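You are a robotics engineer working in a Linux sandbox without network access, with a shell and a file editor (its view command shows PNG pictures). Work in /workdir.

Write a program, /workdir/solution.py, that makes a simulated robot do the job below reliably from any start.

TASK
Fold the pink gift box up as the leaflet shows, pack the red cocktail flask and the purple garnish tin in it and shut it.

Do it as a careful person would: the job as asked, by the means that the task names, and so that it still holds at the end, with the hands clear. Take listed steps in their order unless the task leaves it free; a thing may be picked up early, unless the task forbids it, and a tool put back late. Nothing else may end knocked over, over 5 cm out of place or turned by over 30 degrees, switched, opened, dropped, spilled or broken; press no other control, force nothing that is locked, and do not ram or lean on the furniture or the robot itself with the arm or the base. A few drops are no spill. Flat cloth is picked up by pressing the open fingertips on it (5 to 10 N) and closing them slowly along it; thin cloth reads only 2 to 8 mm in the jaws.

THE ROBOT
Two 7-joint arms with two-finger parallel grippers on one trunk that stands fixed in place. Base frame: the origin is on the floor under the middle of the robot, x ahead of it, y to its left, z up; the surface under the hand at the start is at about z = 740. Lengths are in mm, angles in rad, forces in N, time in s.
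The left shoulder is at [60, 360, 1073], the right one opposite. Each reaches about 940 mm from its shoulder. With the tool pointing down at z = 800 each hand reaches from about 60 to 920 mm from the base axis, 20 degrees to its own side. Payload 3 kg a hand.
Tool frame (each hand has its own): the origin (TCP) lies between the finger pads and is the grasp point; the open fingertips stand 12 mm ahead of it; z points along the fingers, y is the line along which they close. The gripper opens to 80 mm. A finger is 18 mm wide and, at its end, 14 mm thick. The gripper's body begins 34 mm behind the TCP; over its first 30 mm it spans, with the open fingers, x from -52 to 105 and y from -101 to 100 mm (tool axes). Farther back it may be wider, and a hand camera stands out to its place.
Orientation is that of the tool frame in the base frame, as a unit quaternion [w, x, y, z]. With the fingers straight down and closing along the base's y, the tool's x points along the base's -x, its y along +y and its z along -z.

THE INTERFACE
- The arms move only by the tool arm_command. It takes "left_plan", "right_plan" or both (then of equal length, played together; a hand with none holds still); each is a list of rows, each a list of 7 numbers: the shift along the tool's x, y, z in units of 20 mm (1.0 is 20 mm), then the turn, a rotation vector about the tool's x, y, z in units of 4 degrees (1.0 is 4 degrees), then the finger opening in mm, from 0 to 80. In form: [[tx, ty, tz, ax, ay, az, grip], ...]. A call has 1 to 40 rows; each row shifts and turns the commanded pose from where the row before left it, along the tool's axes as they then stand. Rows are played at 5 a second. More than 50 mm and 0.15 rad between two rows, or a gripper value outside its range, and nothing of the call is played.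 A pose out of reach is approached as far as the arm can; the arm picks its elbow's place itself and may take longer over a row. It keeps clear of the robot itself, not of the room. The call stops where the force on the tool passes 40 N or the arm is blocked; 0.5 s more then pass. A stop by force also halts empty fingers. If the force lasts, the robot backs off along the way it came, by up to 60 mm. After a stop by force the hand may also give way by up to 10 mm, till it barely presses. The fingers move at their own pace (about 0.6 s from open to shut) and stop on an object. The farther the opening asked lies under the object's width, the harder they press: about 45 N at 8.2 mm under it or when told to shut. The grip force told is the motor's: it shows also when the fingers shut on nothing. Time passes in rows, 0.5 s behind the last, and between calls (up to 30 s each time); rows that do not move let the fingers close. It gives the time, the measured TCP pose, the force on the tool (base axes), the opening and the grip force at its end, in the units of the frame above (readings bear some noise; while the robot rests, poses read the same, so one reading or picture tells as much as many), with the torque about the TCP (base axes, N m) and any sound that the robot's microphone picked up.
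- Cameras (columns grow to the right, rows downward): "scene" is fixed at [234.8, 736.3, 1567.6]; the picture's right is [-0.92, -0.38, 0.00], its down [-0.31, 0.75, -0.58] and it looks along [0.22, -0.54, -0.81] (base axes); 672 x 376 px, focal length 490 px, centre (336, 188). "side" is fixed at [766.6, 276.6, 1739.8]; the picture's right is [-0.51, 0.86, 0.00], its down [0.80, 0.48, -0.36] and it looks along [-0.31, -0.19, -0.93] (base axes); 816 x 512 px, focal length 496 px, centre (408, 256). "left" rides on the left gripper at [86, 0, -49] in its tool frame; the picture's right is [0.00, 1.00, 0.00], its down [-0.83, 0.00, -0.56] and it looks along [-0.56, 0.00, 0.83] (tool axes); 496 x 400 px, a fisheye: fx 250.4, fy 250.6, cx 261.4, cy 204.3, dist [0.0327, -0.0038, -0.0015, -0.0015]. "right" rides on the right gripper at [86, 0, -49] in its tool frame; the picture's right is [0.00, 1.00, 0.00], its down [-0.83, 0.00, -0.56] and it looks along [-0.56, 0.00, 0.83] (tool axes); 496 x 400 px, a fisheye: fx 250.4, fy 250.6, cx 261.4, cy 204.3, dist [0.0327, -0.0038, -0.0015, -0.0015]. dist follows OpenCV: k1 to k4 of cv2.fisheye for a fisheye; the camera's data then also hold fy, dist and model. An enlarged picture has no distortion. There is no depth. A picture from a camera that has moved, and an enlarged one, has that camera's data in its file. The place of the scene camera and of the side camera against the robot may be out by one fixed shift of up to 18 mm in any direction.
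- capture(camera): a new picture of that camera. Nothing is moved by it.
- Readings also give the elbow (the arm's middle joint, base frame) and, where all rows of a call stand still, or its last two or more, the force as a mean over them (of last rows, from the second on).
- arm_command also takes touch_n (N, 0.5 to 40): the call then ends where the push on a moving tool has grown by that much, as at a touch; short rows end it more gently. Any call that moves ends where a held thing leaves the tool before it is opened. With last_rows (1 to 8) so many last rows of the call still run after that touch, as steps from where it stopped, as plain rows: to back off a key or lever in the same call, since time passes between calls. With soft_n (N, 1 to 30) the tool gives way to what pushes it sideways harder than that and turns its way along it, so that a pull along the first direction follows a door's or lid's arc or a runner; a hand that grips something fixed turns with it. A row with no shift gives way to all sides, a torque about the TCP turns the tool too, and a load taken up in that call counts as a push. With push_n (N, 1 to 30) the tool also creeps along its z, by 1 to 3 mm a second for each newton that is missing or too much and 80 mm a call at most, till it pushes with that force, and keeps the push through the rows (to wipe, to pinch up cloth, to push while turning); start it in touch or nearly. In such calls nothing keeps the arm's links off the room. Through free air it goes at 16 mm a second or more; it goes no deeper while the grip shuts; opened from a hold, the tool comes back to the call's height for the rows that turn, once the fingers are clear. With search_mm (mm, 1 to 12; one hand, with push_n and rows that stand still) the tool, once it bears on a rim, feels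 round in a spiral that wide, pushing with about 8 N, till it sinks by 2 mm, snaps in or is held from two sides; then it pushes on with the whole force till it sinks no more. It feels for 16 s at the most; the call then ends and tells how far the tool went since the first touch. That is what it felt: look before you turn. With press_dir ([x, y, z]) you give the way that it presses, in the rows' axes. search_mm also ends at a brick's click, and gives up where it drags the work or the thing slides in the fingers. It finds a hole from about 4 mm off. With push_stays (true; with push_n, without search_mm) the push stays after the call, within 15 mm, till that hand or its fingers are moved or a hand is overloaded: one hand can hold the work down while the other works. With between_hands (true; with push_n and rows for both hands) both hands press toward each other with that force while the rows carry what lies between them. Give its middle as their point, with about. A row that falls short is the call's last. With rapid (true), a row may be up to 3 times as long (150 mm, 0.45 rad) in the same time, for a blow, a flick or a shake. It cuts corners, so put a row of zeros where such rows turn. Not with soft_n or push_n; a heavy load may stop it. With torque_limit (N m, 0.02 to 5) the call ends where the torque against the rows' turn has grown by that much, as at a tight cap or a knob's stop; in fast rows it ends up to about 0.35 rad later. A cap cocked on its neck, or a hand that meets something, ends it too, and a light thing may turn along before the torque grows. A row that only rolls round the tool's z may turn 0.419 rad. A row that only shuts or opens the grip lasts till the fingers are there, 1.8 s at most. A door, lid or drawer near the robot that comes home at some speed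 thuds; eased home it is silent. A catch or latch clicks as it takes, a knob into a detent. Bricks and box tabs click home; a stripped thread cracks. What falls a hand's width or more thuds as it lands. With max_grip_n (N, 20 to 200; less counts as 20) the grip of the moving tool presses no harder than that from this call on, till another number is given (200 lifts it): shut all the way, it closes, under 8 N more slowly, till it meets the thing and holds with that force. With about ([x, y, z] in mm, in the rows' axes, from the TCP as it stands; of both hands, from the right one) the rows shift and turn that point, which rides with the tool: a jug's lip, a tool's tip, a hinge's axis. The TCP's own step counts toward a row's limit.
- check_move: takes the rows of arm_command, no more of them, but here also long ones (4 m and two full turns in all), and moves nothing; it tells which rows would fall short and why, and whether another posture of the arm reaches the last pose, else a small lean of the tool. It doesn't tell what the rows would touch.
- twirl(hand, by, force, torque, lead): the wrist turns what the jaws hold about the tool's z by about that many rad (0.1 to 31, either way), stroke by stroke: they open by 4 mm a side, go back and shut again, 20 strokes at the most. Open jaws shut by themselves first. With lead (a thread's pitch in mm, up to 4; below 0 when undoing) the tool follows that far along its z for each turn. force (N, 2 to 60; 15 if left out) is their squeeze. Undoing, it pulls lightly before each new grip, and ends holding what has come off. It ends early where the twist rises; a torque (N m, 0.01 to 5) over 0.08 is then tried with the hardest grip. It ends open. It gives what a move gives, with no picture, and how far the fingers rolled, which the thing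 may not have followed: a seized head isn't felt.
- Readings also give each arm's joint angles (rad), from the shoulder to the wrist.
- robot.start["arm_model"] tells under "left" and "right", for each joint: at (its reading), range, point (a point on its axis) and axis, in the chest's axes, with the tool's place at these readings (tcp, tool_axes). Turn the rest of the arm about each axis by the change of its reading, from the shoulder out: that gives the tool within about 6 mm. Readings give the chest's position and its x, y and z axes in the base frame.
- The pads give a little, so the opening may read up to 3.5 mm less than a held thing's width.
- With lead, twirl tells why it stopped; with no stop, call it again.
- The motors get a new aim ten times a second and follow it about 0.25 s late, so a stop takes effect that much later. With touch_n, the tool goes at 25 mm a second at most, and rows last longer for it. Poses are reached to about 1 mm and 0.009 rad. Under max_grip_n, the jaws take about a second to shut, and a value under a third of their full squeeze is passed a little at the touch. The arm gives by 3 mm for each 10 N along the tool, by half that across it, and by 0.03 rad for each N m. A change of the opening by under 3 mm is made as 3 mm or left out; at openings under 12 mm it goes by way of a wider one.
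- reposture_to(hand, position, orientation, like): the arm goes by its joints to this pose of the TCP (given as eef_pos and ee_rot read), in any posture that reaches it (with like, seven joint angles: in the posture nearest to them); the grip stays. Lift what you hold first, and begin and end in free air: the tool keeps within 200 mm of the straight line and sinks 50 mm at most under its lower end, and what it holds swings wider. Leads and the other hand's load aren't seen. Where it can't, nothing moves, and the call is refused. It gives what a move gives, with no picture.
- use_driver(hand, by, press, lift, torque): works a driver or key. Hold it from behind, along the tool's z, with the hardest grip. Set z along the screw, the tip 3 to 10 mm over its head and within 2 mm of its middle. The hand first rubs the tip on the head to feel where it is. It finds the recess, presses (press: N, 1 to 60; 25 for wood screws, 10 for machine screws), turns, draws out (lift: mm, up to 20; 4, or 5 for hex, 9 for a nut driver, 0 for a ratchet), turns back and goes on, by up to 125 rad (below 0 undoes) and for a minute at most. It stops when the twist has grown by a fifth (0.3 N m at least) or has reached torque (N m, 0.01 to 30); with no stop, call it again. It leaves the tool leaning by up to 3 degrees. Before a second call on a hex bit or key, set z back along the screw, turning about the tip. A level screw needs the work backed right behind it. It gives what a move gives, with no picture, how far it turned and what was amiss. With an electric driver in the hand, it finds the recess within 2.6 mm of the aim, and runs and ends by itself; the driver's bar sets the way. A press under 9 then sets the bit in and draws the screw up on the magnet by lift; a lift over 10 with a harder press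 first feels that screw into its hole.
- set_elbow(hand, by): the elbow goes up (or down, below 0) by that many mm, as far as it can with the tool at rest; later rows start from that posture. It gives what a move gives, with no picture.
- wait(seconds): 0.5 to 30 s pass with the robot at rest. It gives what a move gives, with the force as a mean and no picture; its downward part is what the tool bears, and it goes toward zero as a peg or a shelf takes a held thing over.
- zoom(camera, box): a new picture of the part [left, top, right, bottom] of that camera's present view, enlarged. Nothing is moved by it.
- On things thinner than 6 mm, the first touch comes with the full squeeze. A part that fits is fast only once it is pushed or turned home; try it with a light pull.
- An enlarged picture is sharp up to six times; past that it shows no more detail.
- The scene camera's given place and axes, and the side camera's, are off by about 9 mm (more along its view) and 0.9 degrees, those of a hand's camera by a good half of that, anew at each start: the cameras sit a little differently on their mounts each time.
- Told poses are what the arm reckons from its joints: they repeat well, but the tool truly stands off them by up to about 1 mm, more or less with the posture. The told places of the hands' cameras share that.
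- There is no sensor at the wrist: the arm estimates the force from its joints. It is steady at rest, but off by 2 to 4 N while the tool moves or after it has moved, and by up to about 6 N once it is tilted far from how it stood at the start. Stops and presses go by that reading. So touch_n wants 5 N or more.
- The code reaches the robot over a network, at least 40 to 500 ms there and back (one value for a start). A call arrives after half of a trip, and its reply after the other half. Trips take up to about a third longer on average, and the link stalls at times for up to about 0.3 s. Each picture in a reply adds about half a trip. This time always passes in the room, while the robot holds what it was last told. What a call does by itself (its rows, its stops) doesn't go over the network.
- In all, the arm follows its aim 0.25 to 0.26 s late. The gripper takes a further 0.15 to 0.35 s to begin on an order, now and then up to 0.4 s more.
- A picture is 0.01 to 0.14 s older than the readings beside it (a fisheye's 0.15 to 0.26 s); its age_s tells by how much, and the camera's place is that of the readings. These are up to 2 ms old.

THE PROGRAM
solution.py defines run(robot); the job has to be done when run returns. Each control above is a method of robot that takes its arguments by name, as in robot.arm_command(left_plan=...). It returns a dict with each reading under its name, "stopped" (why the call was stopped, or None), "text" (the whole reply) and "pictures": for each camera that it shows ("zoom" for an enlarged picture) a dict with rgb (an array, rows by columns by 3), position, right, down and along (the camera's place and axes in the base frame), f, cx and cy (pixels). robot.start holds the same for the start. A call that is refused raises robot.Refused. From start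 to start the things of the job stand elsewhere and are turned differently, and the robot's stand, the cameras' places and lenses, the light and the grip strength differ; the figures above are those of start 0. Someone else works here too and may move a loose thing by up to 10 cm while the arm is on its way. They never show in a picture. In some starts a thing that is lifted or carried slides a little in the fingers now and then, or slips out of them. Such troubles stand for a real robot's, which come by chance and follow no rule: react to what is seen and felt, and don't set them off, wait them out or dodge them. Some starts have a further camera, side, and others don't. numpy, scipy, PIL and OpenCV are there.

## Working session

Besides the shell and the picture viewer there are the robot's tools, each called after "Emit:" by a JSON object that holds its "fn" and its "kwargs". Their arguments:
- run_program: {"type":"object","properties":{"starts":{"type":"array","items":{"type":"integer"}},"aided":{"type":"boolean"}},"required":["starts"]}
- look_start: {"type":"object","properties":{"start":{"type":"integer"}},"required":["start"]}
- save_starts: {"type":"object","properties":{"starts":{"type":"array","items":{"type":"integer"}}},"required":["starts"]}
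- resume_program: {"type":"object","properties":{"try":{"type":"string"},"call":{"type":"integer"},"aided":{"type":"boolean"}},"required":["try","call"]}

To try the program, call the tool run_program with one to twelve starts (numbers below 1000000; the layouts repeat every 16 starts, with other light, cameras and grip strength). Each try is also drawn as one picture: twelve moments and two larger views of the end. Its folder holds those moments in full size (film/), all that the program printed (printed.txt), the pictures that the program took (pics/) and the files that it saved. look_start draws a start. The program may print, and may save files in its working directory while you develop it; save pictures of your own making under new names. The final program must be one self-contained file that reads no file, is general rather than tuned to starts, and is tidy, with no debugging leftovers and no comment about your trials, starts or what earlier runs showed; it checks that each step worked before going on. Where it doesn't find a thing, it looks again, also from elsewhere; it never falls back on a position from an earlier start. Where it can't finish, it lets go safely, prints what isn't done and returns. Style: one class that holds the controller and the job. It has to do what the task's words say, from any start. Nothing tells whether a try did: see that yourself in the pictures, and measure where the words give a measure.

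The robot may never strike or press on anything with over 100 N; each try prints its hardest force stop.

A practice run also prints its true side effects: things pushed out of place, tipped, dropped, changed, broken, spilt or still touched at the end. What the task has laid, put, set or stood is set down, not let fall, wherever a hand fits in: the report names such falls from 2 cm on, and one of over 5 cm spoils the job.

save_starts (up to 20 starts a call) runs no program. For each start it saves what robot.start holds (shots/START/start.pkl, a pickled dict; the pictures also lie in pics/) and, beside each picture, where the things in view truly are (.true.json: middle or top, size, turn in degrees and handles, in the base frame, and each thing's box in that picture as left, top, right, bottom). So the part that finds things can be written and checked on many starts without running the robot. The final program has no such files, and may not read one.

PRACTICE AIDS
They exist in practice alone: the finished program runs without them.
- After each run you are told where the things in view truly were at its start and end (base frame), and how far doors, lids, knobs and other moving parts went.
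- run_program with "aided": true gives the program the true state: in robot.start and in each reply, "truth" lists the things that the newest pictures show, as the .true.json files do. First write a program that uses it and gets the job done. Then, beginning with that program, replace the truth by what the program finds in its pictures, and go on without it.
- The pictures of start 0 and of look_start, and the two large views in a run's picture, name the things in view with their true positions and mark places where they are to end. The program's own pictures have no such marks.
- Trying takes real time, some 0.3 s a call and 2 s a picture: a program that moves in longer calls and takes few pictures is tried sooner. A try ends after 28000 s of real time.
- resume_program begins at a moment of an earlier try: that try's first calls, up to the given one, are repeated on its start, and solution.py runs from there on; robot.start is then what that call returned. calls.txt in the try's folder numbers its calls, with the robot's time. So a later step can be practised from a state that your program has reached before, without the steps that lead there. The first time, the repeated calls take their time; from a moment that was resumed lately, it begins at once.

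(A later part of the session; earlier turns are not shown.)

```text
truly, parts that move: pink gift box right front ear turns from 90 (shut) to 0 (open) degrees: -0 at the start, -0 to 136.1 on the way, 89.6 at the end; pink gift box right side turns from 90 (shut) to 0 (open) degrees: -0 at the start, -0 to 126.6 on the way, 90.1 at the end; pink gift box front wall turns from 90 (shut) to 0 (open) degrees: -0 at the start, -1.5 to 90.5 on the way, 89.5 at the end; pink gift box wall top turns from 90 (shut) to 0 (open) degrees: -0 at the start, -0.3 to 98.2 on the way, 89.9 at the end; pink gift box inner wall turns from 90 (shut) to 0 (open) degrees: -0 at the start, -0.2 to 111 on the way, 89.4 at the end; pink gift box right back ear turns from 90 (shut) to 0 (open) degrees: 0 at the start, 0 to 138.6 on the way, 89.5 at the end; pink gift box left front ear turns from 90 (shut) to 0 (open) degrees: -0 at the start, -0 to 141.8 on the way, 89.6 at the end; pink gift box left side turns from 90 (shut) to 0 (open) degrees: -0 at the start, -0 to 131.7 on the way, 89.2 at the end
The box is folded, packed and shut.

start 123: the program ran to its end; ended at 1008 s after 612 calls; force stops 0; side effects: none; picture: runs/078_start123/film.png
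truly, at the start (base frame, mm): pink gift box middle [550.0, 108.0, 741.0], turned -167.0 degrees; red cocktail flask middle [515.0, -356.0, 749.0], turned -43.0 degrees; pink gift box inside top [551.0, 107.0, 743.0], turned -167.0 degrees; purple garnish tin middle [734.0, -229.0, 748.0], turned 35.0 degrees; pink gift box front wall middle [526.0, 214.0, 741.0], turned to -0.0 degrees (shut 90.0, open 0.0); pink gift box wall top middle [519.0, 243.0, 741.0], turned to -0.0 degrees (shut 90.0, open 0.0); pink gift box left side middle [651.0, 132.0, 741.0], turned to -0.0 degrees (shut 90.0, open 0.0); pink gift box left front ear middle [626.0, 237.0, 741.0], turned to -0.0 degrees (shut 90.0, open 0.0); pink gift box inner wall middle [512.0, 272.0, 741.0], turned to -0.0 degrees (shut 90.0, open 0.0); pink gift box right side middle [450.0, 85.0, 741.0], turned to -0.0 degrees (shut 90.0, open 0.0); pink gift box right front ear middle [425.0, 189.0, 741.0], turned to -0.0 degrees (shut 90.0, open 0.0); pink gift box back wall middle [575.0, 3.0, 741.0], turned to -0.0 degrees (shut 90.0, open 0.0); pink gift box left back ear middle [675.0, 27.0, 741.0], turned to 0.0 degrees (shut 90.0, open 0.0); pink gift box right back ear middle [475.0, -20.0, 741.0], turned to 0.0 degrees (shut 90.0, open 0.0); pink gift box lid flap middle [621.0, -193.0, 741.0], turned to 0.0 degrees (shut 90.0, open 0.0); pink gift box right lid wing middle [510.0, -122.0, 741.0], turned to 0.0 degrees (shut 90.0, open 0.0)
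truly, at the end (base frame, mm): pink gift box middle [500.0, 194.0, 741.0], turned -177.0 degrees; red cocktail flask middle [496.0, 213.0, 752.0], turned -88.0 degrees; pink gift box inside top [500.0, 192.0, 743.0], turned -177.0 degrees; purple garnish tin middle [500.0, 155.0, 751.0], turned -53.0 degrees; red oak chip tin middle [495.0, 620.0, 763.0], turned -90.0 degrees; pink gift box wall top middle [496.0, 272.0, 795.0], turned to 89.2 degrees (shut 90.0, open 0.0); blue almond dish middle [600.0, 615.0, 754.0], turned -90.0 degrees; pink gift box front wall middle [496.0, 275.0, 768.0], turned to 89.5 degrees (shut 90.0, open 0.0); pink gift box right front ear middle [449.0, 269.0, 768.0], turned to 89.6 degrees (shut 90.0, open 0.0); pink gift box lid flap middle [497.0, 264.0, 774.0], turned to 88.1 degrees (shut 90.0, open 0.0); pink gift box inner wall middle [496.0, 268.0, 768.0], turned to 90.0 degrees (shut 90.0, open 0.0); pink gift box left front ear middle [544.0, 274.0, 768.0], turned to 89.6 degrees (shut 90.0, open 0.0); small whisky glass middle [600.0, 697.0, 780.0], turned -90.0 degrees; pink gift box right back ear middle [457.0, 113.0, 768.0], turned to 89.5 degrees (shut 90.0, open 0.0); pink gift box back wall middle [505.0, 111.0, 768.0], turned to 87.9 degrees (shut 90.0, open 0.0); pink gift box lid middle [501.0, 187.0, 795.0], turned to 91.6 degrees (shut 90.0, open 0.0)
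truly, parts that move: pink gift box front wall turns from 90 (shut) to 0 (open) degrees: -0 at the start, -2.1 to 90.6 on the way, 89.5 at the end; pink gift box wall top turns from 90 (shut) to 0 (open) degrees: -0 at the start, -0.5 to 97.8 on the way, 89.2 at the end; pink gift box left side turns from 90 (shut) to 0 (open) degrees: -0 at the start, -0 to 133.8 on the way, 89.2 at the end; pink gift box left front ear turns from 90 (shut) to 0 (open) degrees: -0 at the start, -0.1 to 138.7 on the way, 89.6 at the end; pink gift box inner wall turns from 90 (shut) to 0 (open) degrees: -0 at the start, -0.3 to 110.8 on the way, 90 at the end; pink gift box right side turns from 90 (shut) to 0 (open) degrees: -0 at the start, -0 to 126.5 on the way, 89.9 at the end; pink gift box right front ear turns from 90 (shut) to 0 (open) degrees: -0 at the start, -0 to 135.6 on the way, 89.6 at the end; pink gift box back wall turns from 90 (shut) to 0 (open) degrees: -0 at the start, -2.2 to 90.5 on the way, 87.9 at the end
lock the front wall: stopped in row 4 (left hand): the held thing left the tool; the commanded pose is now the measured one
The box is folded, packed and shut.

start 124: the program ran to its end; ended at 1209 s after 591 calls; force stops 0; side effects: none; picture: runs/078_start124/film.png
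truly, at the start (base frame, mm): pink gift box middle [540.0, 20.0, 741.0], turned -161.0 degrees; red cocktail flask middle [736.0, -340.0, 749.0], turned 154.0 degrees; pink gift box inside top [541.0, 18.0, 743.0], turned -161.0 degrees; purple garnish tin middle [437.0, -267.0, 748.0], turned 166.0 degrees; pink gift box front wall middle [505.0, 122.0, 741.0], turned to -0.0 degrees (shut 90.0, open 0.0); pink gift box right front ear middle [408.0, 87.0, 741.0], turned to -0.0 degrees (shut 90.0, open 0.0); pink gift box wall top middle [495.0, 150.0, 741.0], turned to -0.0 degrees (shut 90.0, open 0.0); pink gift box right side middle [443.0, -14.0, 741.0], turned to -0.0 degrees (shut 90.0, open 0.0); pink gift box inner wall middle [485.0, 178.0, 741.0], turned to -0.0 degrees (shut 90.0, open 0.0); pink gift box left front ear middle [602.0, 156.0, 741.0], turned to -0.0 degrees (shut 90.0, open 0.0); pink gift box left side middle [638.0, 54.0, 741.0], turned to -0.0 degrees (shut 90.0, open 0.0); pink gift box back wall middle [576.0, -82.0, 741.0], turned to -0.0 degrees (shut 90.0, open 0.0); pink gift box right back ear middle [479.0, -115.0, 741.0], turned to 0.0 degrees (shut 90.0, open 0.0); pink gift box left back ear middle [673.0, -47.0, 741.0], turned to 0.0 degrees (shut 90.0, open 0.0); pink gift box lid flap middle [643.0, -272.0, 741.0], turned to 0.0 degrees (shut 90.0, open 0.0); pink gift box lid middle [610.0, -179.0, 741.0], turned to 0.0 degrees (shut 90.0, open 0.0)
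truly, at the end (base frame, mm): pink gift box middle [445.0, 158.0, 741.0], turned 178.0 degrees; red cocktail flask middle [443.0, 178.0, 752.0], turned 88.0 degrees; pink gift box inside top [445.0, 157.0, 743.0], turned 178.0 degrees; purple garnish tin middle [442.0, 118.0, 751.0], turned 78.0 degrees; red oak chip tin middle [445.0, 620.0, 763.0], turned -90.0 degrees; blue almond dish middle [550.0, 615.0, 754.0], turned -90.0 degrees; small whisky glass middle [550.0, 697.0, 780.0], turned -90.0 degrees; oak smoker top middle [442.0, 713.0, 759.0], turned -90.0 degrees; pink gift box wall top middle [447.0, 237.0, 794.0], turned to 91.4 degrees (shut 90.0, open 0.0); pink gift box back wall middle [443.0, 76.0, 768.0], turned to 87.6 degrees (shut 90.0, open 0.0); pink gift box left back ear middle [490.0, 79.0, 768.0], turned to 89.4 degrees (shut 90.0, open 0.0); pink gift box right back ear middle [396.0, 81.0, 768.0], turned to 89.5 degrees (shut 90.0, open 0.0); pink gift box front wall middle [447.0, 240.0, 768.0], turned to 89.5 degrees (shut 90.0, open 0.0); pink gift box lid flap middle [447.0, 229.0, 773.0], turned to 87.6 degrees (shut 90.0, open 0.0); pink gift box right front ear middle [400.0, 238.0, 768.0], turned to 89.6 degrees (shut 90.0, open 0.0); pink gift box inner wall middle [447.0, 233.0, 768.0], turned to 87.9 degrees (shut 90.0, open 0.0)
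truly, parts that move: pink gift box front wall turns from 90 (shut) to 0 (open) degrees: -0 at the start, -3.4 to 90.5 on the way, 89.5 at the end; pink gift box right front ear turns from 90 (shut) to 0 (open) degrees: -0 at the start, -0 to 141.1 on the way, 89.6 at the end; pink gift box wall top turns from 90 (shut) to 0 (open) degrees: -0 at the start, -0.7 to 98 on the way, 91.4 at the end; pink gift box right side turns from 90 (shut) to 0 (open) degrees: -0 at the start, -0 to 127.2 on the way, 90.3 at the end; pink gift box inner wall turns from 90 (shut) to 0 (open) degrees: -0 at the start, -0.4 to 109.3 on the way, 87.9 at the end; pink gift box left front ear turns from 90 (shut) to 0 (open) degrees: -0 at the start, -0.1 to 140.8 on the way, 89.6 at the end; pink gift box left side turns from 90 (shut) to 0 (open) degrees: -0 at the start, -0 to 133.4 on the way, 89.3 at the end; pink gift box back wall turns from 90 (shut) to 0 (open) degrees: -0 at the start, -2.2 to 90.5 on the way, 87.6 at the end
raise the front wall: not done yet
The box is folded, packed and shut.

start 125: the program ran to its end; ended at 985 s after 613 calls; force stops 0; side effects: none; picture: runs/078_start125/film.png
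truly, at the start (base frame, mm): pink gift box middle [521.0, 226.0, 741.0], turned 153.0 degrees; red cocktail flask middle [493.0, -211.0, 749.0], turned -21.0 degrees; pink gift box inside top [520.0, 224.0, 743.0], turned 153.0 degrees; purple garnish tin middle [743.0, -183.0, 748.0], turned -46.0 degrees; pink gift box front wall middle [570.0, 323.0, 741.0], turned to -0.0 degrees (shut 90.0, open 0.0); pink gift box wall top middle [583.0, 349.0, 741.0], turned to -0.0 degrees (shut 90.0, open 0.0); pink gift box right front ear middle [477.0, 368.0, 741.0], turned to -0.0 degrees (shut 90.0, open 0.0); pink gift box right side middle [429.0, 272.0, 741.0], turned to -0.0 degrees (shut 90.0, open 0.0); pink gift box inner wall middle [596.0, 376.0, 741.0], turned to -0.0 degrees (shut 90.0, open 0.0); pink gift box left front ear middle [661.0, 276.0, 741.0], turned to -0.0 degrees (shut 90.0, open 0.0); pink gift box left side middle [614.0, 180.0, 741.0], turned to -0.0 degrees (shut 90.0, open 0.0); pink gift box left lid wing middle [508.0, -8.0, 741.0], turned to 0.0 degrees (shut 90.0, open 0.0); pink gift box back wall middle [473.0, 129.0, 741.0], turned to -0.0 degrees (shut 90.0, open 0.0); pink gift box right back ear middle [381.0, 176.0, 741.0], turned to 0.0 degrees (shut 90.0, open 0.0); pink gift box left back ear middle [565.0, 83.0, 741.0], turned to 0.0 degrees (shut 90.0, open 0.0); leaflet middle [786.0, 434.0, 873.0], turned -86.0 degrees
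truly, at the end (base frame, mm): pink gift box middle [443.0, 170.0, 741.0], turned -177.0 degrees; red cocktail flask middle [440.0, 191.0, 752.0], turned -88.0 degrees; purple garnish tin middle [443.0, 131.0, 751.0], turned 28.0 degrees; pink gift box wall top middle [440.0, 248.0, 795.0], turned to 89.9 degrees (shut 90.0, open 0.0); red oak chip tin middle [445.0, 720.0, 763.0], turned -90.0 degrees; pink gift box front wall middle [440.0, 252.0, 768.0], turned to 89.5 degrees (shut 90.0, open 0.0); blue almond dish middle [550.0, 715.0, 754.0], turned -90.0 degrees; pink gift box lid flap middle [440.0, 240.0, 776.0], turned to 88.4 degrees (shut 90.0, open 0.0); pink gift box left front ear middle [487.0, 251.0, 768.0], turned to 89.6 degrees (shut 90.0, open 0.0); pink gift box inner wall middle [440.0, 245.0, 768.0], turned to 89.4 degrees (shut 90.0, open 0.0); pink gift box back wall middle [447.0, 87.0, 768.0], turned to 87.5 degrees (shut 90.0, open 0.0); pink gift box right front ear middle [393.0, 246.0, 768.0], turned to 89.6 degrees (shut 90.0, open 0.0); pink gift box right back ear middle [400.0, 89.0, 768.0], turned to 89.5 degrees (shut 90.0, open 0.0); pink gift box left back ear middle [495.0, 94.0, 768.0], turned to 89.4 degrees (shut 90.0, open 0.0); leaflet middle [786.0, 434.0, 873.0], turned -86.0 degrees; pink gift box lid middle [444.0, 163.0, 796.0], turned to 91.2 degrees (shut 90.0, open 0.0)
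truly, parts that move: pink gift box front wall turns from 90 (shut) to 0 (open) degrees: -0 at the start, -2.3 to 90.6 on the way, 89.5 at the end; pink gift box wall top turns from 90 (shut) to 0 (open) degrees: -0 at the start, -0.6 to 98 on the way, 89.9 at the end; pink gift box right front ear turns from 90 (shut) to 0 (open) degrees: -0 at the start, -0 to 140 on the way, 89.6 at the end; pink gift box right side turns from 90 (shut) to 0 (open) degrees: -0 at the start, -0 to 127 on the way, 90.1 at the end; pink gift box inner wall turns from 90 (shut) to 0 (open) degrees: -0 at the start, -0.4 to 99.6 on the way, 89.4 at the end; pink gift box left front ear turns from 90 (shut) to 0 (open) degrees: -0 at the start, -0.2 to 141 on the way, 89.6 at the end; pink gift box left side turns from 90 (shut) to 0 (open) degrees: -0 at the start, -0 to 134.5 on the way, 89.2 at the end; pink gift box left lid wing turns from 90 (shut) to 0 (open) degrees: 0 at the start, 0 to 153.9 on the way, 91.7 at the end
pack the tin: stopped in row 17 (right hand): the held thing left the tool; the commanded pose is now the measured one
The box is folded, packed and shut.

start 126: the program ran to its end; ended at 927 s after 514 calls; force stops 0; side effects: none; picture: runs/078_start126/film.png
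truly, at the start (base frame, mm): pink gift box middle [606.0, 106.0, 741.0], turned 161.0 degrees; red cocktail flask middle [597.0, -326.0, 749.0], turned 54.0 degrees; pink gift box inside top [606.0, 105.0, 743.0], turned 161.0 degrees; purple garnish tin middle [832.0, -370.0, 748.0], turned 38.0 degrees; pink gift box back wall middle [571.0, 4.0, 741.0], turned to -0.0 degrees (shut 90.0, open 0.0); pink gift box right side middle [508.0, 139.0, 741.0], turned to -0.0 degrees (shut 90.0, open 0.0); pink gift box right back ear middle [474.0, 37.0, 741.0], turned to 0.0 degrees (shut 90.0, open 0.0); pink gift box left side middle [704.0, 73.0, 741.0], turned to -0.0 degrees (shut 90.0, open 0.0); pink gift box left back ear middle [669.0, -29.0, 741.0], turned to 0.0 degrees (shut 90.0, open 0.0); pink gift box lid middle [538.0, -94.0, 741.0], turned to 0.0 degrees (shut 90.0, open 0.0); pink gift box right lid wing middle [450.0, -68.0, 741.0], turned to 0.0 degrees (shut 90.0, open 0.0); pink gift box front wall middle [641.0, 209.0, 741.0], turned to -0.0 degrees (shut 90.0, open 0.0); pink gift box right front ear middle [543.0, 241.0, 741.0], turned to -0.0 degrees (shut 90.0, open 0.0); pink gift box wall top middle [650.0, 237.0, 741.0], turned to -0.0 degrees (shut 90.0, open 0.0); pink gift box left lid wing middle [625.0, -127.0, 741.0], turned to 0.0 degrees (shut 90.0, open 0.0); pink gift box left front ear middle [738.0, 175.0, 741.0], turned to -0.0 degrees (shut 90.0, open 0.0)
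truly, at the end (base frame, mm): pink gift box middle [553.0, 197.0, 741.0], turned -179.0 degrees; red cocktail flask middle [551.0, 218.0, 752.0], turned 90.0 degrees; pink gift box inside top [553.0, 195.0, 743.0], turned -179.0 degrees; purple garnish tin middle [553.0, 160.0, 751.0], turned -52.0 degrees; red oak chip tin middle [545.0, 620.0, 763.0], turned -90.0 degrees; pink gift box wall top middle [552.0, 276.0, 795.0], turned to 90.1 degrees (shut 90.0, open 0.0); pink gift box right front ear middle [505.0, 275.0, 768.0], turned to 89.6 degrees (shut 90.0, open 0.0); pink gift box front wall middle [552.0, 279.0, 768.0], turned to 89.5 degrees (shut 90.0, open 0.0); blue almond dish middle [650.0, 615.0, 754.0], turned -90.0 degrees; oak smoker top middle [542.0, 713.0, 759.0], turned -90.0 degrees; pink gift box lid flap middle [552.0, 267.0, 774.0], turned to 88.2 degrees (shut 90.0, open 0.0); pink gift box inner wall middle [552.0, 272.0, 768.0], turned to 89.1 degrees (shut 90.0, open 0.0); pink gift box left front ear middle [600.0, 276.0, 768.0], turned to 89.6 degrees (shut 90.0, open 0.0); small whisky glass middle [650.0, 697.0, 780.0], turned -90.0 degrees; pink gift box right back ear middle [507.0, 118.0, 768.0], turned to 89.5 degrees (shut 90.0, open 0.0); pink gift box right lid wing middle [482.0, 193.0, 775.0], turned to 92.1 degrees (shut 90.0, open 0.0)
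truly, parts that move: pink gift box back wall turns from 90 (shut) to 0 (open) degrees: -0 at the start, -2.2 to 90.5 on the way, 87.8 at the end; pink gift box right side turns from 90 (shut) to 0 (open) degrees: -0 at the start, -0 to 126.4 on the way, 89.9 at the end; pink gift box right back ear turns from 90 (shut) to 0 (open) degrees: 0 at the start, 0 to 136.6 on the way, 89.5 at the end; pink gift box left side turns from 90 (shut) to 0 (open) degrees: -0 at the start, -0 to 132.5 on the way, 89.2 at the end; pink gift box left back ear turns from 90 (shut) to 0 (open) degrees: 0 at the start, 0 to 139.5 on the way, 89.5 at the end; pink gift box lid turns from 90 (shut) to 0 (open) degrees: 0 at the start, -1.1 to 91.5 on the way, 91.5 at the end; pink gift box right lid wing turns from 90 (shut) to 0 (open) degrees: 0 at the start, -0.4 to 154.1 on the way, 92.1 at the end; pink gift box front wall turns from 90 (shut) to 0 (open) degrees: -0 at the start, -1.2 to 90.6 on the way, 89.5 at the end
The box is folded, packed and shut.

start 127: the program ran to its end; ended at 991 s after 617 calls; force stops 0; side effects: none; picture: runs/078_start127/film.png
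truly, at the start (base frame, mm): pink gift box middle [686.0, 156.0, 741.0], turned 11.0 degrees; red cocktail flask middle [829.0, -237.0, 749.0], turned 148.0 degrees; pink gift box inside top [686.0, 158.0, 743.0], turned 11.0 degrees; purple garnish tin middle [604.0, -243.0, 748.0], turned -164.0 degrees; pink gift box left side middle [585.0, 136.0, 741.0], turned to -0.0 degrees (shut 90.0, open 0.0); pink gift box left back ear middle [564.0, 241.0, 741.0], turned to 0.0 degrees (shut 90.0, open 0.0); pink gift box back wall middle [665.0, 262.0, 741.0], turned to -0.0 degrees (shut 90.0, open 0.0); pink gift box left front ear middle [607.0, 30.0, 741.0], turned to -0.0 degrees (shut 90.0, open 0.0); pink gift box front wall middle [708.0, 50.0, 741.0], turned to -0.0 degrees (shut 90.0, open 0.0); pink gift box right side middle [788.0, 177.0, 741.0], turned to -0.0 degrees (shut 90.0, open 0.0); pink gift box right back ear middle [766.0, 282.0, 741.0], turned to 0.0 degrees (shut 90.0, open 0.0); pink gift box left lid wing middle [553.0, 348.0, 741.0], turned to 0.0 degrees (shut 90.0, open 0.0); pink gift box wall top middle [714.0, 21.0, 741.0], turned to -0.0 degrees (shut 90.0, open 0.0); pink gift box lid middle [644.0, 363.0, 741.0], turned to 0.0 degrees (shut 90.0, open 0.0); pink gift box inner wall middle [720.0, -8.0, 741.0], turned to -0.0 degrees (shut 90.0, open 0.0); pink gift box right front ear middle [809.0, 71.0, 741.0], turned to -0.0 degrees (shut 90.0, open 0.0)
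truly, at the end (base frame, mm): pink gift box middle [604.0, 178.0, 741.0], turned -179.0 degrees; red cocktail flask middle [601.0, 197.0, 752.0], turned 90.0 degrees; pink gift box inside top [604.0, 176.0, 743.0], turned -179.0 degrees; purple garnish tin middle [606.0, 138.0, 751.0], turned 106.0 degrees; red oak chip tin middle [595.0, 620.0, 763.0], turned -90.0 degrees; pink gift box wall top middle [603.0, 256.0, 795.0], turned to 89.6 degrees (shut 90.0, open 0.0); pink gift box right front ear middle [555.0, 255.0, 768.0], turned to 89.6 degrees (shut 90.0, open 0.0); oak smoker top middle [592.0, 713.0, 759.0], turned -90.0 degrees; pink gift box front wall middle [603.0, 260.0, 768.0], turned to 89.5 degrees (shut 90.0, open 0.0); blue almond dish middle [700.0, 615.0, 754.0], turned -90.0 degrees; pink gift box inner wall middle [603.0, 252.0, 768.0], turned to 89.6 degrees (shut 90.0, open 0.0); pink gift box lid flap middle [603.0, 248.0, 772.0], turned to 87.2 degrees (shut 90.0, open 0.0); pink gift box right back ear middle [558.0, 99.0, 768.0], turned to 89.5 degrees (shut 90.0, open 0.0); pink gift box back wall middle [605.0, 95.0, 768.0], turned to 87.6 degrees (shut 90.0, open 0.0); pink gift box left front ear middle [650.0, 257.0, 768.0], turned to 89.6 degrees (shut 90.0, open 0.0); small whisky glass middle [700.0, 697.0, 780.0], turned -90.0 degrees
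truly, parts that move: pink gift box left side turns from 90 (shut) to 0 (open) degrees: -0 at the start, -0 to 126.8 on the way, 89.3 at the end; pink gift box left back ear turns from 90 (shut) to 0 (open) degrees: 0 at the start, 0 to 141.7 on the way, 89.5 at the end; pink gift box back wall turns from 90 (shut) to 0 (open) degrees: -0 at the start, -2.2 to 90.5 on the way, 87.6 at the end; pink gift box left front ear turns from 90 (shut) to 0 (open) degrees: -0 at the start, -0 to 142.8 on the way, 89.6 at the end; pink gift box front wall turns from 90 (shut) to 0 (open) degrees: -0 at the start, -1.1 to 90.7 on the way, 89.5 at the end; pink gift box right side turns from 90 (shut) to 0 (open) degrees: -0 at the start, -0 to 132.3 on the way, 89.7 at the end; pink gift box right back ear turns from 90 (shut) to 0 (open) degrees: 0 at the start, 0 to 135.1 on the way, 89.5 at the end; pink gift box left lid wing turns from 90 (shut) to 0 (open) degrees: 0 at the start, 0 to 153.2 on the way, 91.2 at the end
make room: stopped in row 4 (right hand): the held thing left the tool; the commanded pose is now the measured one
The box is folded, packed and shut.

start 128: the program ran to its end; ended at 1029 s after 619 calls; force stops 0; side effects: none; picture: runs/078_start128/film.png
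truly, at the start (base frame, mm): pink gift box middle [458.0, 306.0, 741.0], turned -176.0 degrees; red cocktail flask middle [666.0, -131.0, 749.0], turned -35.0 degrees; pink gift box inside top [458.0, 304.0, 743.0], turned -176.0 degrees; purple garnish tin middle [408.0, -93.0, 748.0], turned 162.0 degrees; pink gift box right side middle [355.0, 298.0, 741.0], turned to -0.0 degrees (shut 90.0, open 0.0); pink gift box front wall middle [450.0, 414.0, 741.0], turned to -0.0 degrees (shut 90.0, open 0.0); pink gift box left side middle [561.0, 314.0, 741.0], turned to -0.0 degrees (shut 90.0, open 0.0); pink gift box back wall middle [466.0, 198.0, 741.0], turned to -0.0 degrees (shut 90.0, open 0.0); pink gift box wall top middle [448.0, 444.0, 741.0], turned to -0.0 degrees (shut 90.0, open 0.0); pink gift box right front ear middle [348.0, 406.0, 741.0], turned to -0.0 degrees (shut 90.0, open 0.0); pink gift box right back ear middle [364.0, 191.0, 741.0], turned to 0.0 degrees (shut 90.0, open 0.0); pink gift box left front ear middle [553.0, 421.0, 741.0], turned to -0.0 degrees (shut 90.0, open 0.0); pink gift box inner wall middle [446.0, 473.0, 741.0], turned to -0.0 degrees (shut 90.0, open 0.0); pink gift box left back ear middle [569.0, 206.0, 741.0], turned to 0.0 degrees (shut 90.0, open 0.0); pink gift box lid flap middle [481.0, -3.0, 741.0], turned to 0.0 degrees (shut 90.0, open 0.0); pink gift box lid middle [474.0, 95.0, 741.0], turned to 0.0 degrees (shut 90.0, open 0.0)
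truly, at the end (base frame, mm): pink gift box middle [444.0, 170.0, 741.0], turned -177.0 degrees; red cocktail flask middle [439.0, 190.0, 752.0], turned -87.0 degrees; pink gift box inside top [444.0, 169.0, 743.0], turned -177.0 degrees; purple garnish tin middle [445.0, 130.0, 751.0], turned 75.0 degrees; pink gift box wall top middle [440.0, 249.0, 795.0], turned to 89.9 degrees (shut 90.0, open 0.0); pink gift box front wall middle [440.0, 252.0, 768.0], turned to 89.5 degrees (shut 90.0, open 0.0); pink gift box left front ear middle [487.0, 251.0, 768.0], turned to 89.6 degrees (shut 90.0, open 0.0); pink gift box lid flap middle [440.0, 241.0, 774.0], turned to 87.7 degrees (shut 90.0, open 0.0); pink gift box inner wall middle [440.0, 245.0, 768.0], turned to 89.4 degrees (shut 90.0, open 0.0); pink gift box back wall middle [448.0, 88.0, 768.0], turned to 87.6 degrees (shut 90.0, open 0.0); pink gift box right back ear middle [401.0, 90.0, 768.0], turned to 89.5 degrees (shut 90.0, open 0.0); pink gift box left back ear middle [495.0, 95.0, 768.0], turned to 89.4 degrees (shut 90.0, open 0.0); red oak chip tin middle [445.0, 770.0, 763.0], turned -90.0 degrees; blue almond dish middle [550.0, 765.0, 754.0], turned -90.0 degrees; pink gift box lid middle [444.0, 163.0, 795.0], turned to 91.9 degrees (shut 90.0, open 0.0); leaflet middle [780.0, 341.0, 873.0], turned -88.0 degrees
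truly, parts that move: pink gift box right side turns from 90 (shut) to 0 (open) degrees: -0 at the start, -0 to 126.5 on the way, 90 at the end; pink gift box front wall turns from 90 (shut) to 0 (open) degrees: -0 at the start, -0.4 to 90.5 on the way, 89.5 at the end; pink gift box left side turns from 90 (shut) to 0 (open) degrees: -0 at the start, -0 to 133.8 on the way, 89.2 at the end; pink gift box back wall turns from 90 (shut) to 0 (open) degrees: -0 at the start, -2.2 to 90.5 on the way, 87.6 at the end; pink gift box wall top turns from 90 (shut) to 0 (open) degrees: -0 at the start, -0 to 97.3 on the way, 89.9 at the end; pink gift box right front ear turns from 90 (shut) to 0 (open) degrees: -0 at the start, -0 to 138.4 on the way, 89.6 at the end; pink gift box right back ear turns from 90 (shut) to 0 (open) degrees: 0 at the start, 0 to 138.9 on the way, 89.5 at the end; pink gift box left front ear turns from 90 (shut) to 0 (open) degrees: -0 at the start, -0 to 137.8 on the way, 89.6 at the end
make room: stopped in row 8 (right hand): the held thing left the tool; the commanded pose is now the measured one
The box is folded, packed and shut.

start 129: the program ran to its end; ended at 1038 s after 629 calls; force stops 0; side effects: none; picture: runs/078_start129/film.png
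truly, at the start (base frame, mm): pink gift box middle [545.0, 201.0, 741.0], turned -163.0 degrees; red cocktail flask middle [483.0, -146.0, 749.0], turned 141.0 degrees; pink gift box inside top [546.0, 199.0, 743.0], turned -163.0 degrees; purple garnish tin middle [730.0, -186.0, 748.0], turned -81.0 degrees; pink gift box lid flap middle [634.0, -96.0, 741.0], turned to 0.0 degrees (shut 90.0, open 0.0); pink gift box right lid wing middle [518.0, -31.0, 741.0], turned to 0.0 degrees (shut 90.0, open 0.0); pink gift box lid middle [606.0, -2.0, 741.0], turned to 0.0 degrees (shut 90.0, open 0.0); pink gift box left front ear middle [614.0, 333.0, 741.0], turned to -0.0 degrees (shut 90.0, open 0.0); pink gift box left lid wing middle [695.0, 22.0, 741.0], turned to 0.0 degrees (shut 90.0, open 0.0); pink gift box front wall middle [515.0, 305.0, 741.0], turned to -0.0 degrees (shut 90.0, open 0.0); pink gift box wall top middle [506.0, 333.0, 741.0], turned to -0.0 degrees (shut 90.0, open 0.0); pink gift box inner wall middle [498.0, 362.0, 741.0], turned to -0.0 degrees (shut 90.0, open 0.0); pink gift box left side middle [644.0, 230.0, 741.0], turned to -0.0 degrees (shut 90.0, open 0.0); pink gift box right back ear middle [477.0, 68.0, 741.0], turned to 0.0 degrees (shut 90.0, open 0.0); pink gift box back wall middle [576.0, 97.0, 741.0], turned to -0.0 degrees (shut 90.0, open 0.0); leaflet middle [840.0, 371.0, 873.0], turned -88.0 degrees
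truly, at the end (base frame, mm): pink gift box middle [501.0, 173.0, 741.0], turned -180.0 degrees; red cocktail flask middle [499.0, 194.0, 752.0], turned -90.0 degrees; pink gift box inside top [501.0, 172.0, 743.0], turned -180.0 degrees; purple garnish tin middle [501.0, 135.0, 751.0], turned -176.0 degrees; pink gift box wall top middle [501.0, 252.0, 794.0], turned to 91.1 degrees (shut 90.0, open 0.0); pink gift box right front ear middle [454.0, 252.0, 768.0], turned to 89.6 degrees (shut 90.0, open 0.0); pink gift box front wall middle [501.0, 255.0, 768.0], turned to 89.5 degrees (shut 90.0, open 0.0); pink gift box lid flap middle [501.0, 244.0, 776.0], turned to 88.4 degrees (shut 90.0, open 0.0); pink gift box inner wall middle [501.0, 248.0, 768.0], turned to 88.2 degrees (shut 90.0, open 0.0); pink gift box right back ear middle [455.0, 95.0, 768.0], turned to 89.5 degrees (shut 90.0, open 0.0); pink gift box left front ear middle [549.0, 252.0, 768.0], turned to 89.6 degrees (shut 90.0, open 0.0); pink gift box back wall middle [502.0, 91.0, 768.0], turned to 87.5 degrees (shut 90.0, open 0.0); red oak chip tin middle [495.0, 770.0, 763.0], turned -90.0 degrees; pink gift box left back ear middle [549.0, 95.0, 768.0], turned to 89.4 degrees (shut 90.0, open 0.0); pink gift box lid middle [501.0, 166.0, 796.0], turned to 91.1 degrees (shut 90.0, open 0.0); blue almond dish middle [600.0, 765.0, 754.0], turned -90.0 degrees
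truly, parts that move: pink gift box lid flap turns from 90 (shut) to 0 (open) degrees: 0 at the start, 0 to 116.1 on the way, 88.4 at the end; pink gift box right lid wing turns from 90 (shut) to 0 (open) degrees: 0 at the start, -0.3 to 152 on the way, 90.6 at the end; pink gift box lid turns from 90 (shut) to 0 (open) degrees: 0 at the start, -1.1 to 91.1 on the way, 91.1 at the end; pink gift box left front ear turns from 90 (shut) to 0 (open) degrees: -0 at the start, -0 to 140.6 on the way, 89.6 at the end; pink gift box left lid wing turns from 90 (shut) to 0 (open) degrees: 0 at the start, 0 to 152.8 on the way, 91.1 at the end; pink gift box front wall turns from 90 (shut) to 0 (open) degrees: -0 at the start, -2 to 90.6 on the way, 89.5 at the end; pink gift box wall top turns from 90 (shut) to 0 (open) degrees: -0 at the start, -0.5 to 98.3 on the way, 91.1 at the end; pink gift box inner wall turns from 90 (shut) to 0 (open) degrees: -0 at the start, -0.3 to 105 on the way, 88.2 at the end
The box is folded, packed and shut.

start 130: the program ran to its end; ended at 1059 s after 648 calls; force stops 0; side effects: none; picture: runs/078_start130/film.png
truly, at the start (base frame, mm): pink gift box middle [555.0, 152.0, 741.0], turned -168.0 degrees; red cocktail flask middle [618.0, -227.0, 749.0], turned -91.0 degrees; pink gift box inside top [555.0, 150.0, 743.0], turned -168.0 degrees; purple garnish tin middle [444.0, -122.0, 748.0], turned -172.0 degrees; pink gift box lid flap middle [622.0, -150.0, 741.0], turned to 0.0 degrees (shut 90.0, open 0.0); pink gift box right lid wing middle [511.0, -78.0, 741.0], turned to 0.0 degrees (shut 90.0, open 0.0); pink gift box left side middle [655.0, 174.0, 741.0], turned to -0.0 degrees (shut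 90.0, open 0.0); pink gift box left front ear middle [632.0, 279.0, 741.0], turned to -0.0 degrees (shut 90.0, open 0.0); pink gift box lid middle [600.0, -54.0, 741.0], turned to 0.0 degrees (shut 90.0, open 0.0); pink gift box front wall middle [531.0, 258.0, 741.0], turned to -0.0 degrees (shut 90.0, open 0.0); pink gift box wall top middle [525.0, 287.0, 741.0], turned to -0.0 degrees (shut 90.0, open 0.0); pink gift box inner wall middle [518.0, 315.0, 741.0], turned to -0.0 degrees (shut 90.0, open 0.0); pink gift box left back ear middle [678.0, 69.0, 741.0], turned to 0.0 degrees (shut 90.0, open 0.0); pink gift box left lid wing middle [691.0, -38.0, 741.0], turned to 0.0 degrees (shut 90.0, open 0.0); pink gift box back wall middle [578.0, 46.0, 741.0], turned to -0.0 degrees (shut 90.0, open 0.0); pink gift box right side middle [454.0, 129.0, 741.0], turned to -0.0 degrees (shut 90.0, open 0.0)
truly, at the end (base frame, mm): pink gift box middle [506.0, 188.0, 741.0], turned -177.0 degrees; red cocktail flask middle [500.0, 208.0, 752.0], turned -89.0 degrees; pink gift box inside top [506.0, 186.0, 743.0], turned -177.0 degrees; purple garnish tin middle [507.0, 150.0, 751.0], turned 100.0 degrees; pink gift box wall top middle [501.0, 266.0, 794.0], turned to 90.6 degrees (shut 90.0, open 0.0); pink gift box front wall middle [501.0, 270.0, 768.0], turned to 89.5 degrees (shut 90.0, open 0.0); pink gift box right front ear middle [454.0, 264.0, 768.0], turned to 89.6 degrees (shut 90.0, open 0.0); pink gift box lid flap middle [502.0, 258.0, 774.0], turned to 87.8 degrees (shut 90.0, open 0.0); pink gift box inner wall middle [502.0, 262.0, 768.0], turned to 88.6 degrees (shut 90.0, open 0.0); pink gift box left front ear middle [549.0, 269.0, 768.0],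 turned to 89.6 degrees (shut 90.0, open 0.0); blue almond dish middle [600.0, 715.0, 754.0], turned -90.0 degrees; pink gift box right back ear middle [463.0, 107.0, 768.0], turned to 89.5 degrees (shut 90.0, open 0.0); pink gift box back wall middle [510.0, 105.0, 768.0], turned to 87.6 degrees (shut 90.0, open 0.0); pink gift box lid middle [506.0, 181.0, 795.0], turned to 91.9 degrees (shut 90.0, open 0.0); pink gift box left back ear middle [558.0, 112.0, 768.0], turned to 89.4 degrees (shut 90.0, open 0.0); pink gift box right lid wing middle [435.0, 180.0, 775.0], turned to 92.0 degrees (shut 90.0, open 0.0)
truly, parts that move: pink gift box lid flap turns from 90 (shut) to 0 (open) degrees: 0 at the start, 0 to 111.7 on the way, 87.8 at the end; pink gift box right lid wing turns from 90 (shut) to 0 (open) degrees: 0 at the start, -0.2 to 154.9 on the way, 92 at the end; pink gift box left side turns from 90 (shut) to 0 (open) degrees: -0 at the start, -0 to 130.8 on the way, 89.2 at the end; pink gift box left front ear turns from 90 (shut) to 0 (open) degrees: -0 at the start, -0 to 142.2 on the way, 89.6 at the end; pink gift box lid turns from 90 (shut) to 0 (open) degrees: 0 at the start, -1.2 to 91.9 on the way, 91.9 at the end; pink gift box front wall turns from 90 (shut) to 0 (open) degrees: -0 at the start, -2 to 90.7 on the way, 89.5 at the end; pink gift box wall top turns from 90 (shut) to 0 (open) degrees: -0 at the start, -0.5 to 97.8 on the way, 90.6 at the end; pink gift box inner wall turns from 90 (shut) to 0 (open) degrees: -0 at the start, -0.3 to 101.9 on the way, 88.6 at the end
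The box is folded, packed and shut.

start 131: the program ran to its end; ended at 1279 s after 867 calls; force stops 0; side effects: gift tin was dropped, not set down; purple garnish tin was let fall 7 cm into its place; picture: runs/078_start131/film.png
truly, at the start (base frame, mm): pink gift box middle [649.0, 300.0, 741.0], turned 17.0 degrees; red cocktail flask middle [631.0, -22.0, 749.0], turned 77.0 degrees; pink gift box inside top [649.0, 301.0, 743.0], turned 17.0 degrees; purple garnish tin middle [865.0, 46.0, 748.0], turned 150.0 degrees; pink gift box left back ear middle [519.0, 371.0, 741.0], turned to 0.0 degrees (shut 90.0, open 0.0); pink gift box left lid wing middle [497.0, 477.0, 741.0], turned to 0.0 degrees (shut 90.0, open 0.0); pink gift box back wall middle [617.0, 403.0, 741.0], turned to -0.0 degrees (shut 90.0, open 0.0); pink gift box lid middle [586.0, 501.0, 741.0], turned to 0.0 degrees (shut 90.0, open 0.0); pink gift box left side middle [551.0, 269.0, 741.0], turned to -0.0 degrees (shut 90.0, open 0.0); pink gift box lid flap middle [557.0, 595.0, 741.0], turned to 0.0 degrees (shut 90.0, open 0.0); pink gift box right lid wing middle [673.0, 532.0, 741.0], turned to 0.0 degrees (shut 90.0, open 0.0); pink gift box right back ear middle [715.0, 433.0, 741.0], turned to 0.0 degrees (shut 90.0, open 0.0); pink gift box left front ear middle [583.0, 166.0, 741.0], turned to -0.0 degrees (shut 90.0, open 0.0); pink gift box right side middle [748.0, 330.0, 741.0], turned to -0.0 degrees (shut 90.0, open 0.0); pink gift box front wall middle [682.0, 196.0, 741.0], turned to -0.0 degrees (shut 90.0, open 0.0); pink gift box wall top middle [690.0, 168.0, 741.0], turned to -0.0 degrees (shut 90.0, open 0.0)
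truly, at the end (base frame, mm): pink gift box middle [553.0, 178.0, 741.0], turned -180.0 degrees; red cocktail flask middle [552.0, 199.0, 752.0], turned 91.0 degrees; pink gift box inside top [553.0, 177.0, 743.0], turned -180.0 degrees; purple garnish tin middle [737.0, 68.0, 748.0], turned -120.0 degrees; pink gift box lid flap middle [554.0, -78.0, 876.0], turned to 48.7 degrees (shut 90.0, open 0.0); pink gift box right lid wing middle [481.0, -3.0, 832.0], turned to 89.8 degrees (shut 90.0, open 0.0); pink gift box lid middle [554.0, -11.0, 813.0], turned to -1.3 degrees (shut 90.0, open 0.0); pink gift box left lid wing middle [625.0, -3.0, 832.0], turned to 92.9 degrees (shut 90.0, open 0.0); pink gift box wall top middle [552.0, 257.0, 795.0], turned to 89.8 degrees (shut 90.0, open 0.0); pink gift box front wall middle [552.0, 260.0, 768.0], turned to 89.5 degrees (shut 90.0, open 0.0); pink gift box inner wall middle [552.0, 253.0, 768.0], turned to 89.5 degrees (shut 90.0, open 0.0); pink gift box right back ear middle [506.0, 97.0, 768.0], turned to 84.9 degrees (shut 90.0, open 0.0); pink gift box back wall middle [553.0, 75.0, 757.0], turned to 34.3 degrees (shut 90.0, open 0.0); pink gift box left front ear middle [600.0, 257.0, 768.0], turned to 89.6 degrees (shut 90.0, open 0.0); pink gift box left back ear middle [601.0, 98.0, 768.0], turned to 84.5 degrees (shut 90.0, open 0.0); pink gift box right side middle [476.0, 178.0, 768.0], turned to 89.4 degrees (shut 90.0, open 0.0)
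truly, parts that move: pink gift box left back ear turns from 90 (shut) to 0 (open) degrees: 0 at the start, 0 to 140.6 on the way, 84.5 at the end; pink gift box left lid wing turns from 90 (shut) to 0 (open) degrees: 0 at the start, 0 to 155.3 on the way, 92.9 at the end; pink gift box back wall turns from 90 (shut) to 0 (open) degrees: -0 at the start, -2.2 to 90.5 on the way, 34.3 at the end; pink gift box lid turns from 90 (shut) to 0 (open) degrees: 0 at the start, -1.3 to 2 on the way, -1.3 at the end; pink gift box left side turns from 90 (shut) to 0 (open) degrees: -0 at the start, -0 to 126.9 on the way, 89.2 at the end; pink gift box lid flap turns from 90 (shut) to 0 (open) degrees: 0 at the start, 0 to 88.2 on the way, 48.7 at the end; pink gift box right lid wing turns from 90 (shut) to 0 (open) degrees: 0 at the start, -0.7 to 153.7 on the way, 89.8 at the end; pink gift box right back ear turns from 90 (shut) to 0 (open) degrees: 0 at the start, -0.3 to 142 on the way, 84.9 at the end
pack the tin: stopped in row 4 (right hand): the held thing left the tool; the commanded pose is now the measured one
pack the tin: the box does not look as it should
pack the tin: the box does not look as it should
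pack the tin: the box does not look as it should
pack the tin: the box does not look as it should
pack the tin: the tin is out of reach
pack the tin: the tin is out of reach
Stopped: could not pack the tin. Not done: packing, shutting the box.
```

```bash
cd /workdir && cmp solution.py keep/solution_076.py && echo same && cat runs/078_start131/printed.txt && ls runs/078_start131 runs/078_start131/pics | head -80 && wc -l runs/078_start131/calls.txt
```

```text
same
pack the tin: stopped in row 4 (right hand): the held thing left the tool; the commanded pose is now the measured one
pack the tin: the box does not look as it should
pack the tin: the box does not look as it should
pack the tin: the box does not look as it should
pack the tin: the box does not look as it should
pack the tin: the tin is out of reach
pack the tin: the tin is out of reach
Stopped: could not pack the tin. Not done: packing, shutting the box.
runs/078_start131:
calls.txt
film
film.png
pics
printed.txt
solution.py

runs/078_start131/pics:
000_left.json
000_left.png
000_right.json
000_right.png
000_scene.json
000_scene.png
000_side.json
000_side.png
008_left.json
008_left.png
009_right.json
009_right.png
012_left.json
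012_left.png
013_right.json
013_right.png
015_left.json
015_left.png
016_right.json
016_right.png
019_left.json
019_left.png
020_right.json
020_right.png
022_left.json
022_left.png
023_right.json
023_right.png
039_right.json
039_right.png
040_right.json
040_right.png
043_left.json
043_left.png
044_right.json
044_right.png
051_right.json
051_right.png
055_right.json
055_right.png
070_right.json
070_right.png
107_left.json
107_left.png
108_right.json
108_right.png
123_left.json
123_left.png
134_left.json
134_left.png
149_left.json
149_left.png
159_left.json
159_left.png
168_right.json
168_right.png
183_right.json
183_right.png
192_right.json
192_right.png
205_right.json
205_right.png
210_left.json
210_left.png
214_right.json
214_right.png
220_left.json
220_left.png
234_left.json
234_left.png
236_left.json
867 runs/078_start131/calls.txt
```

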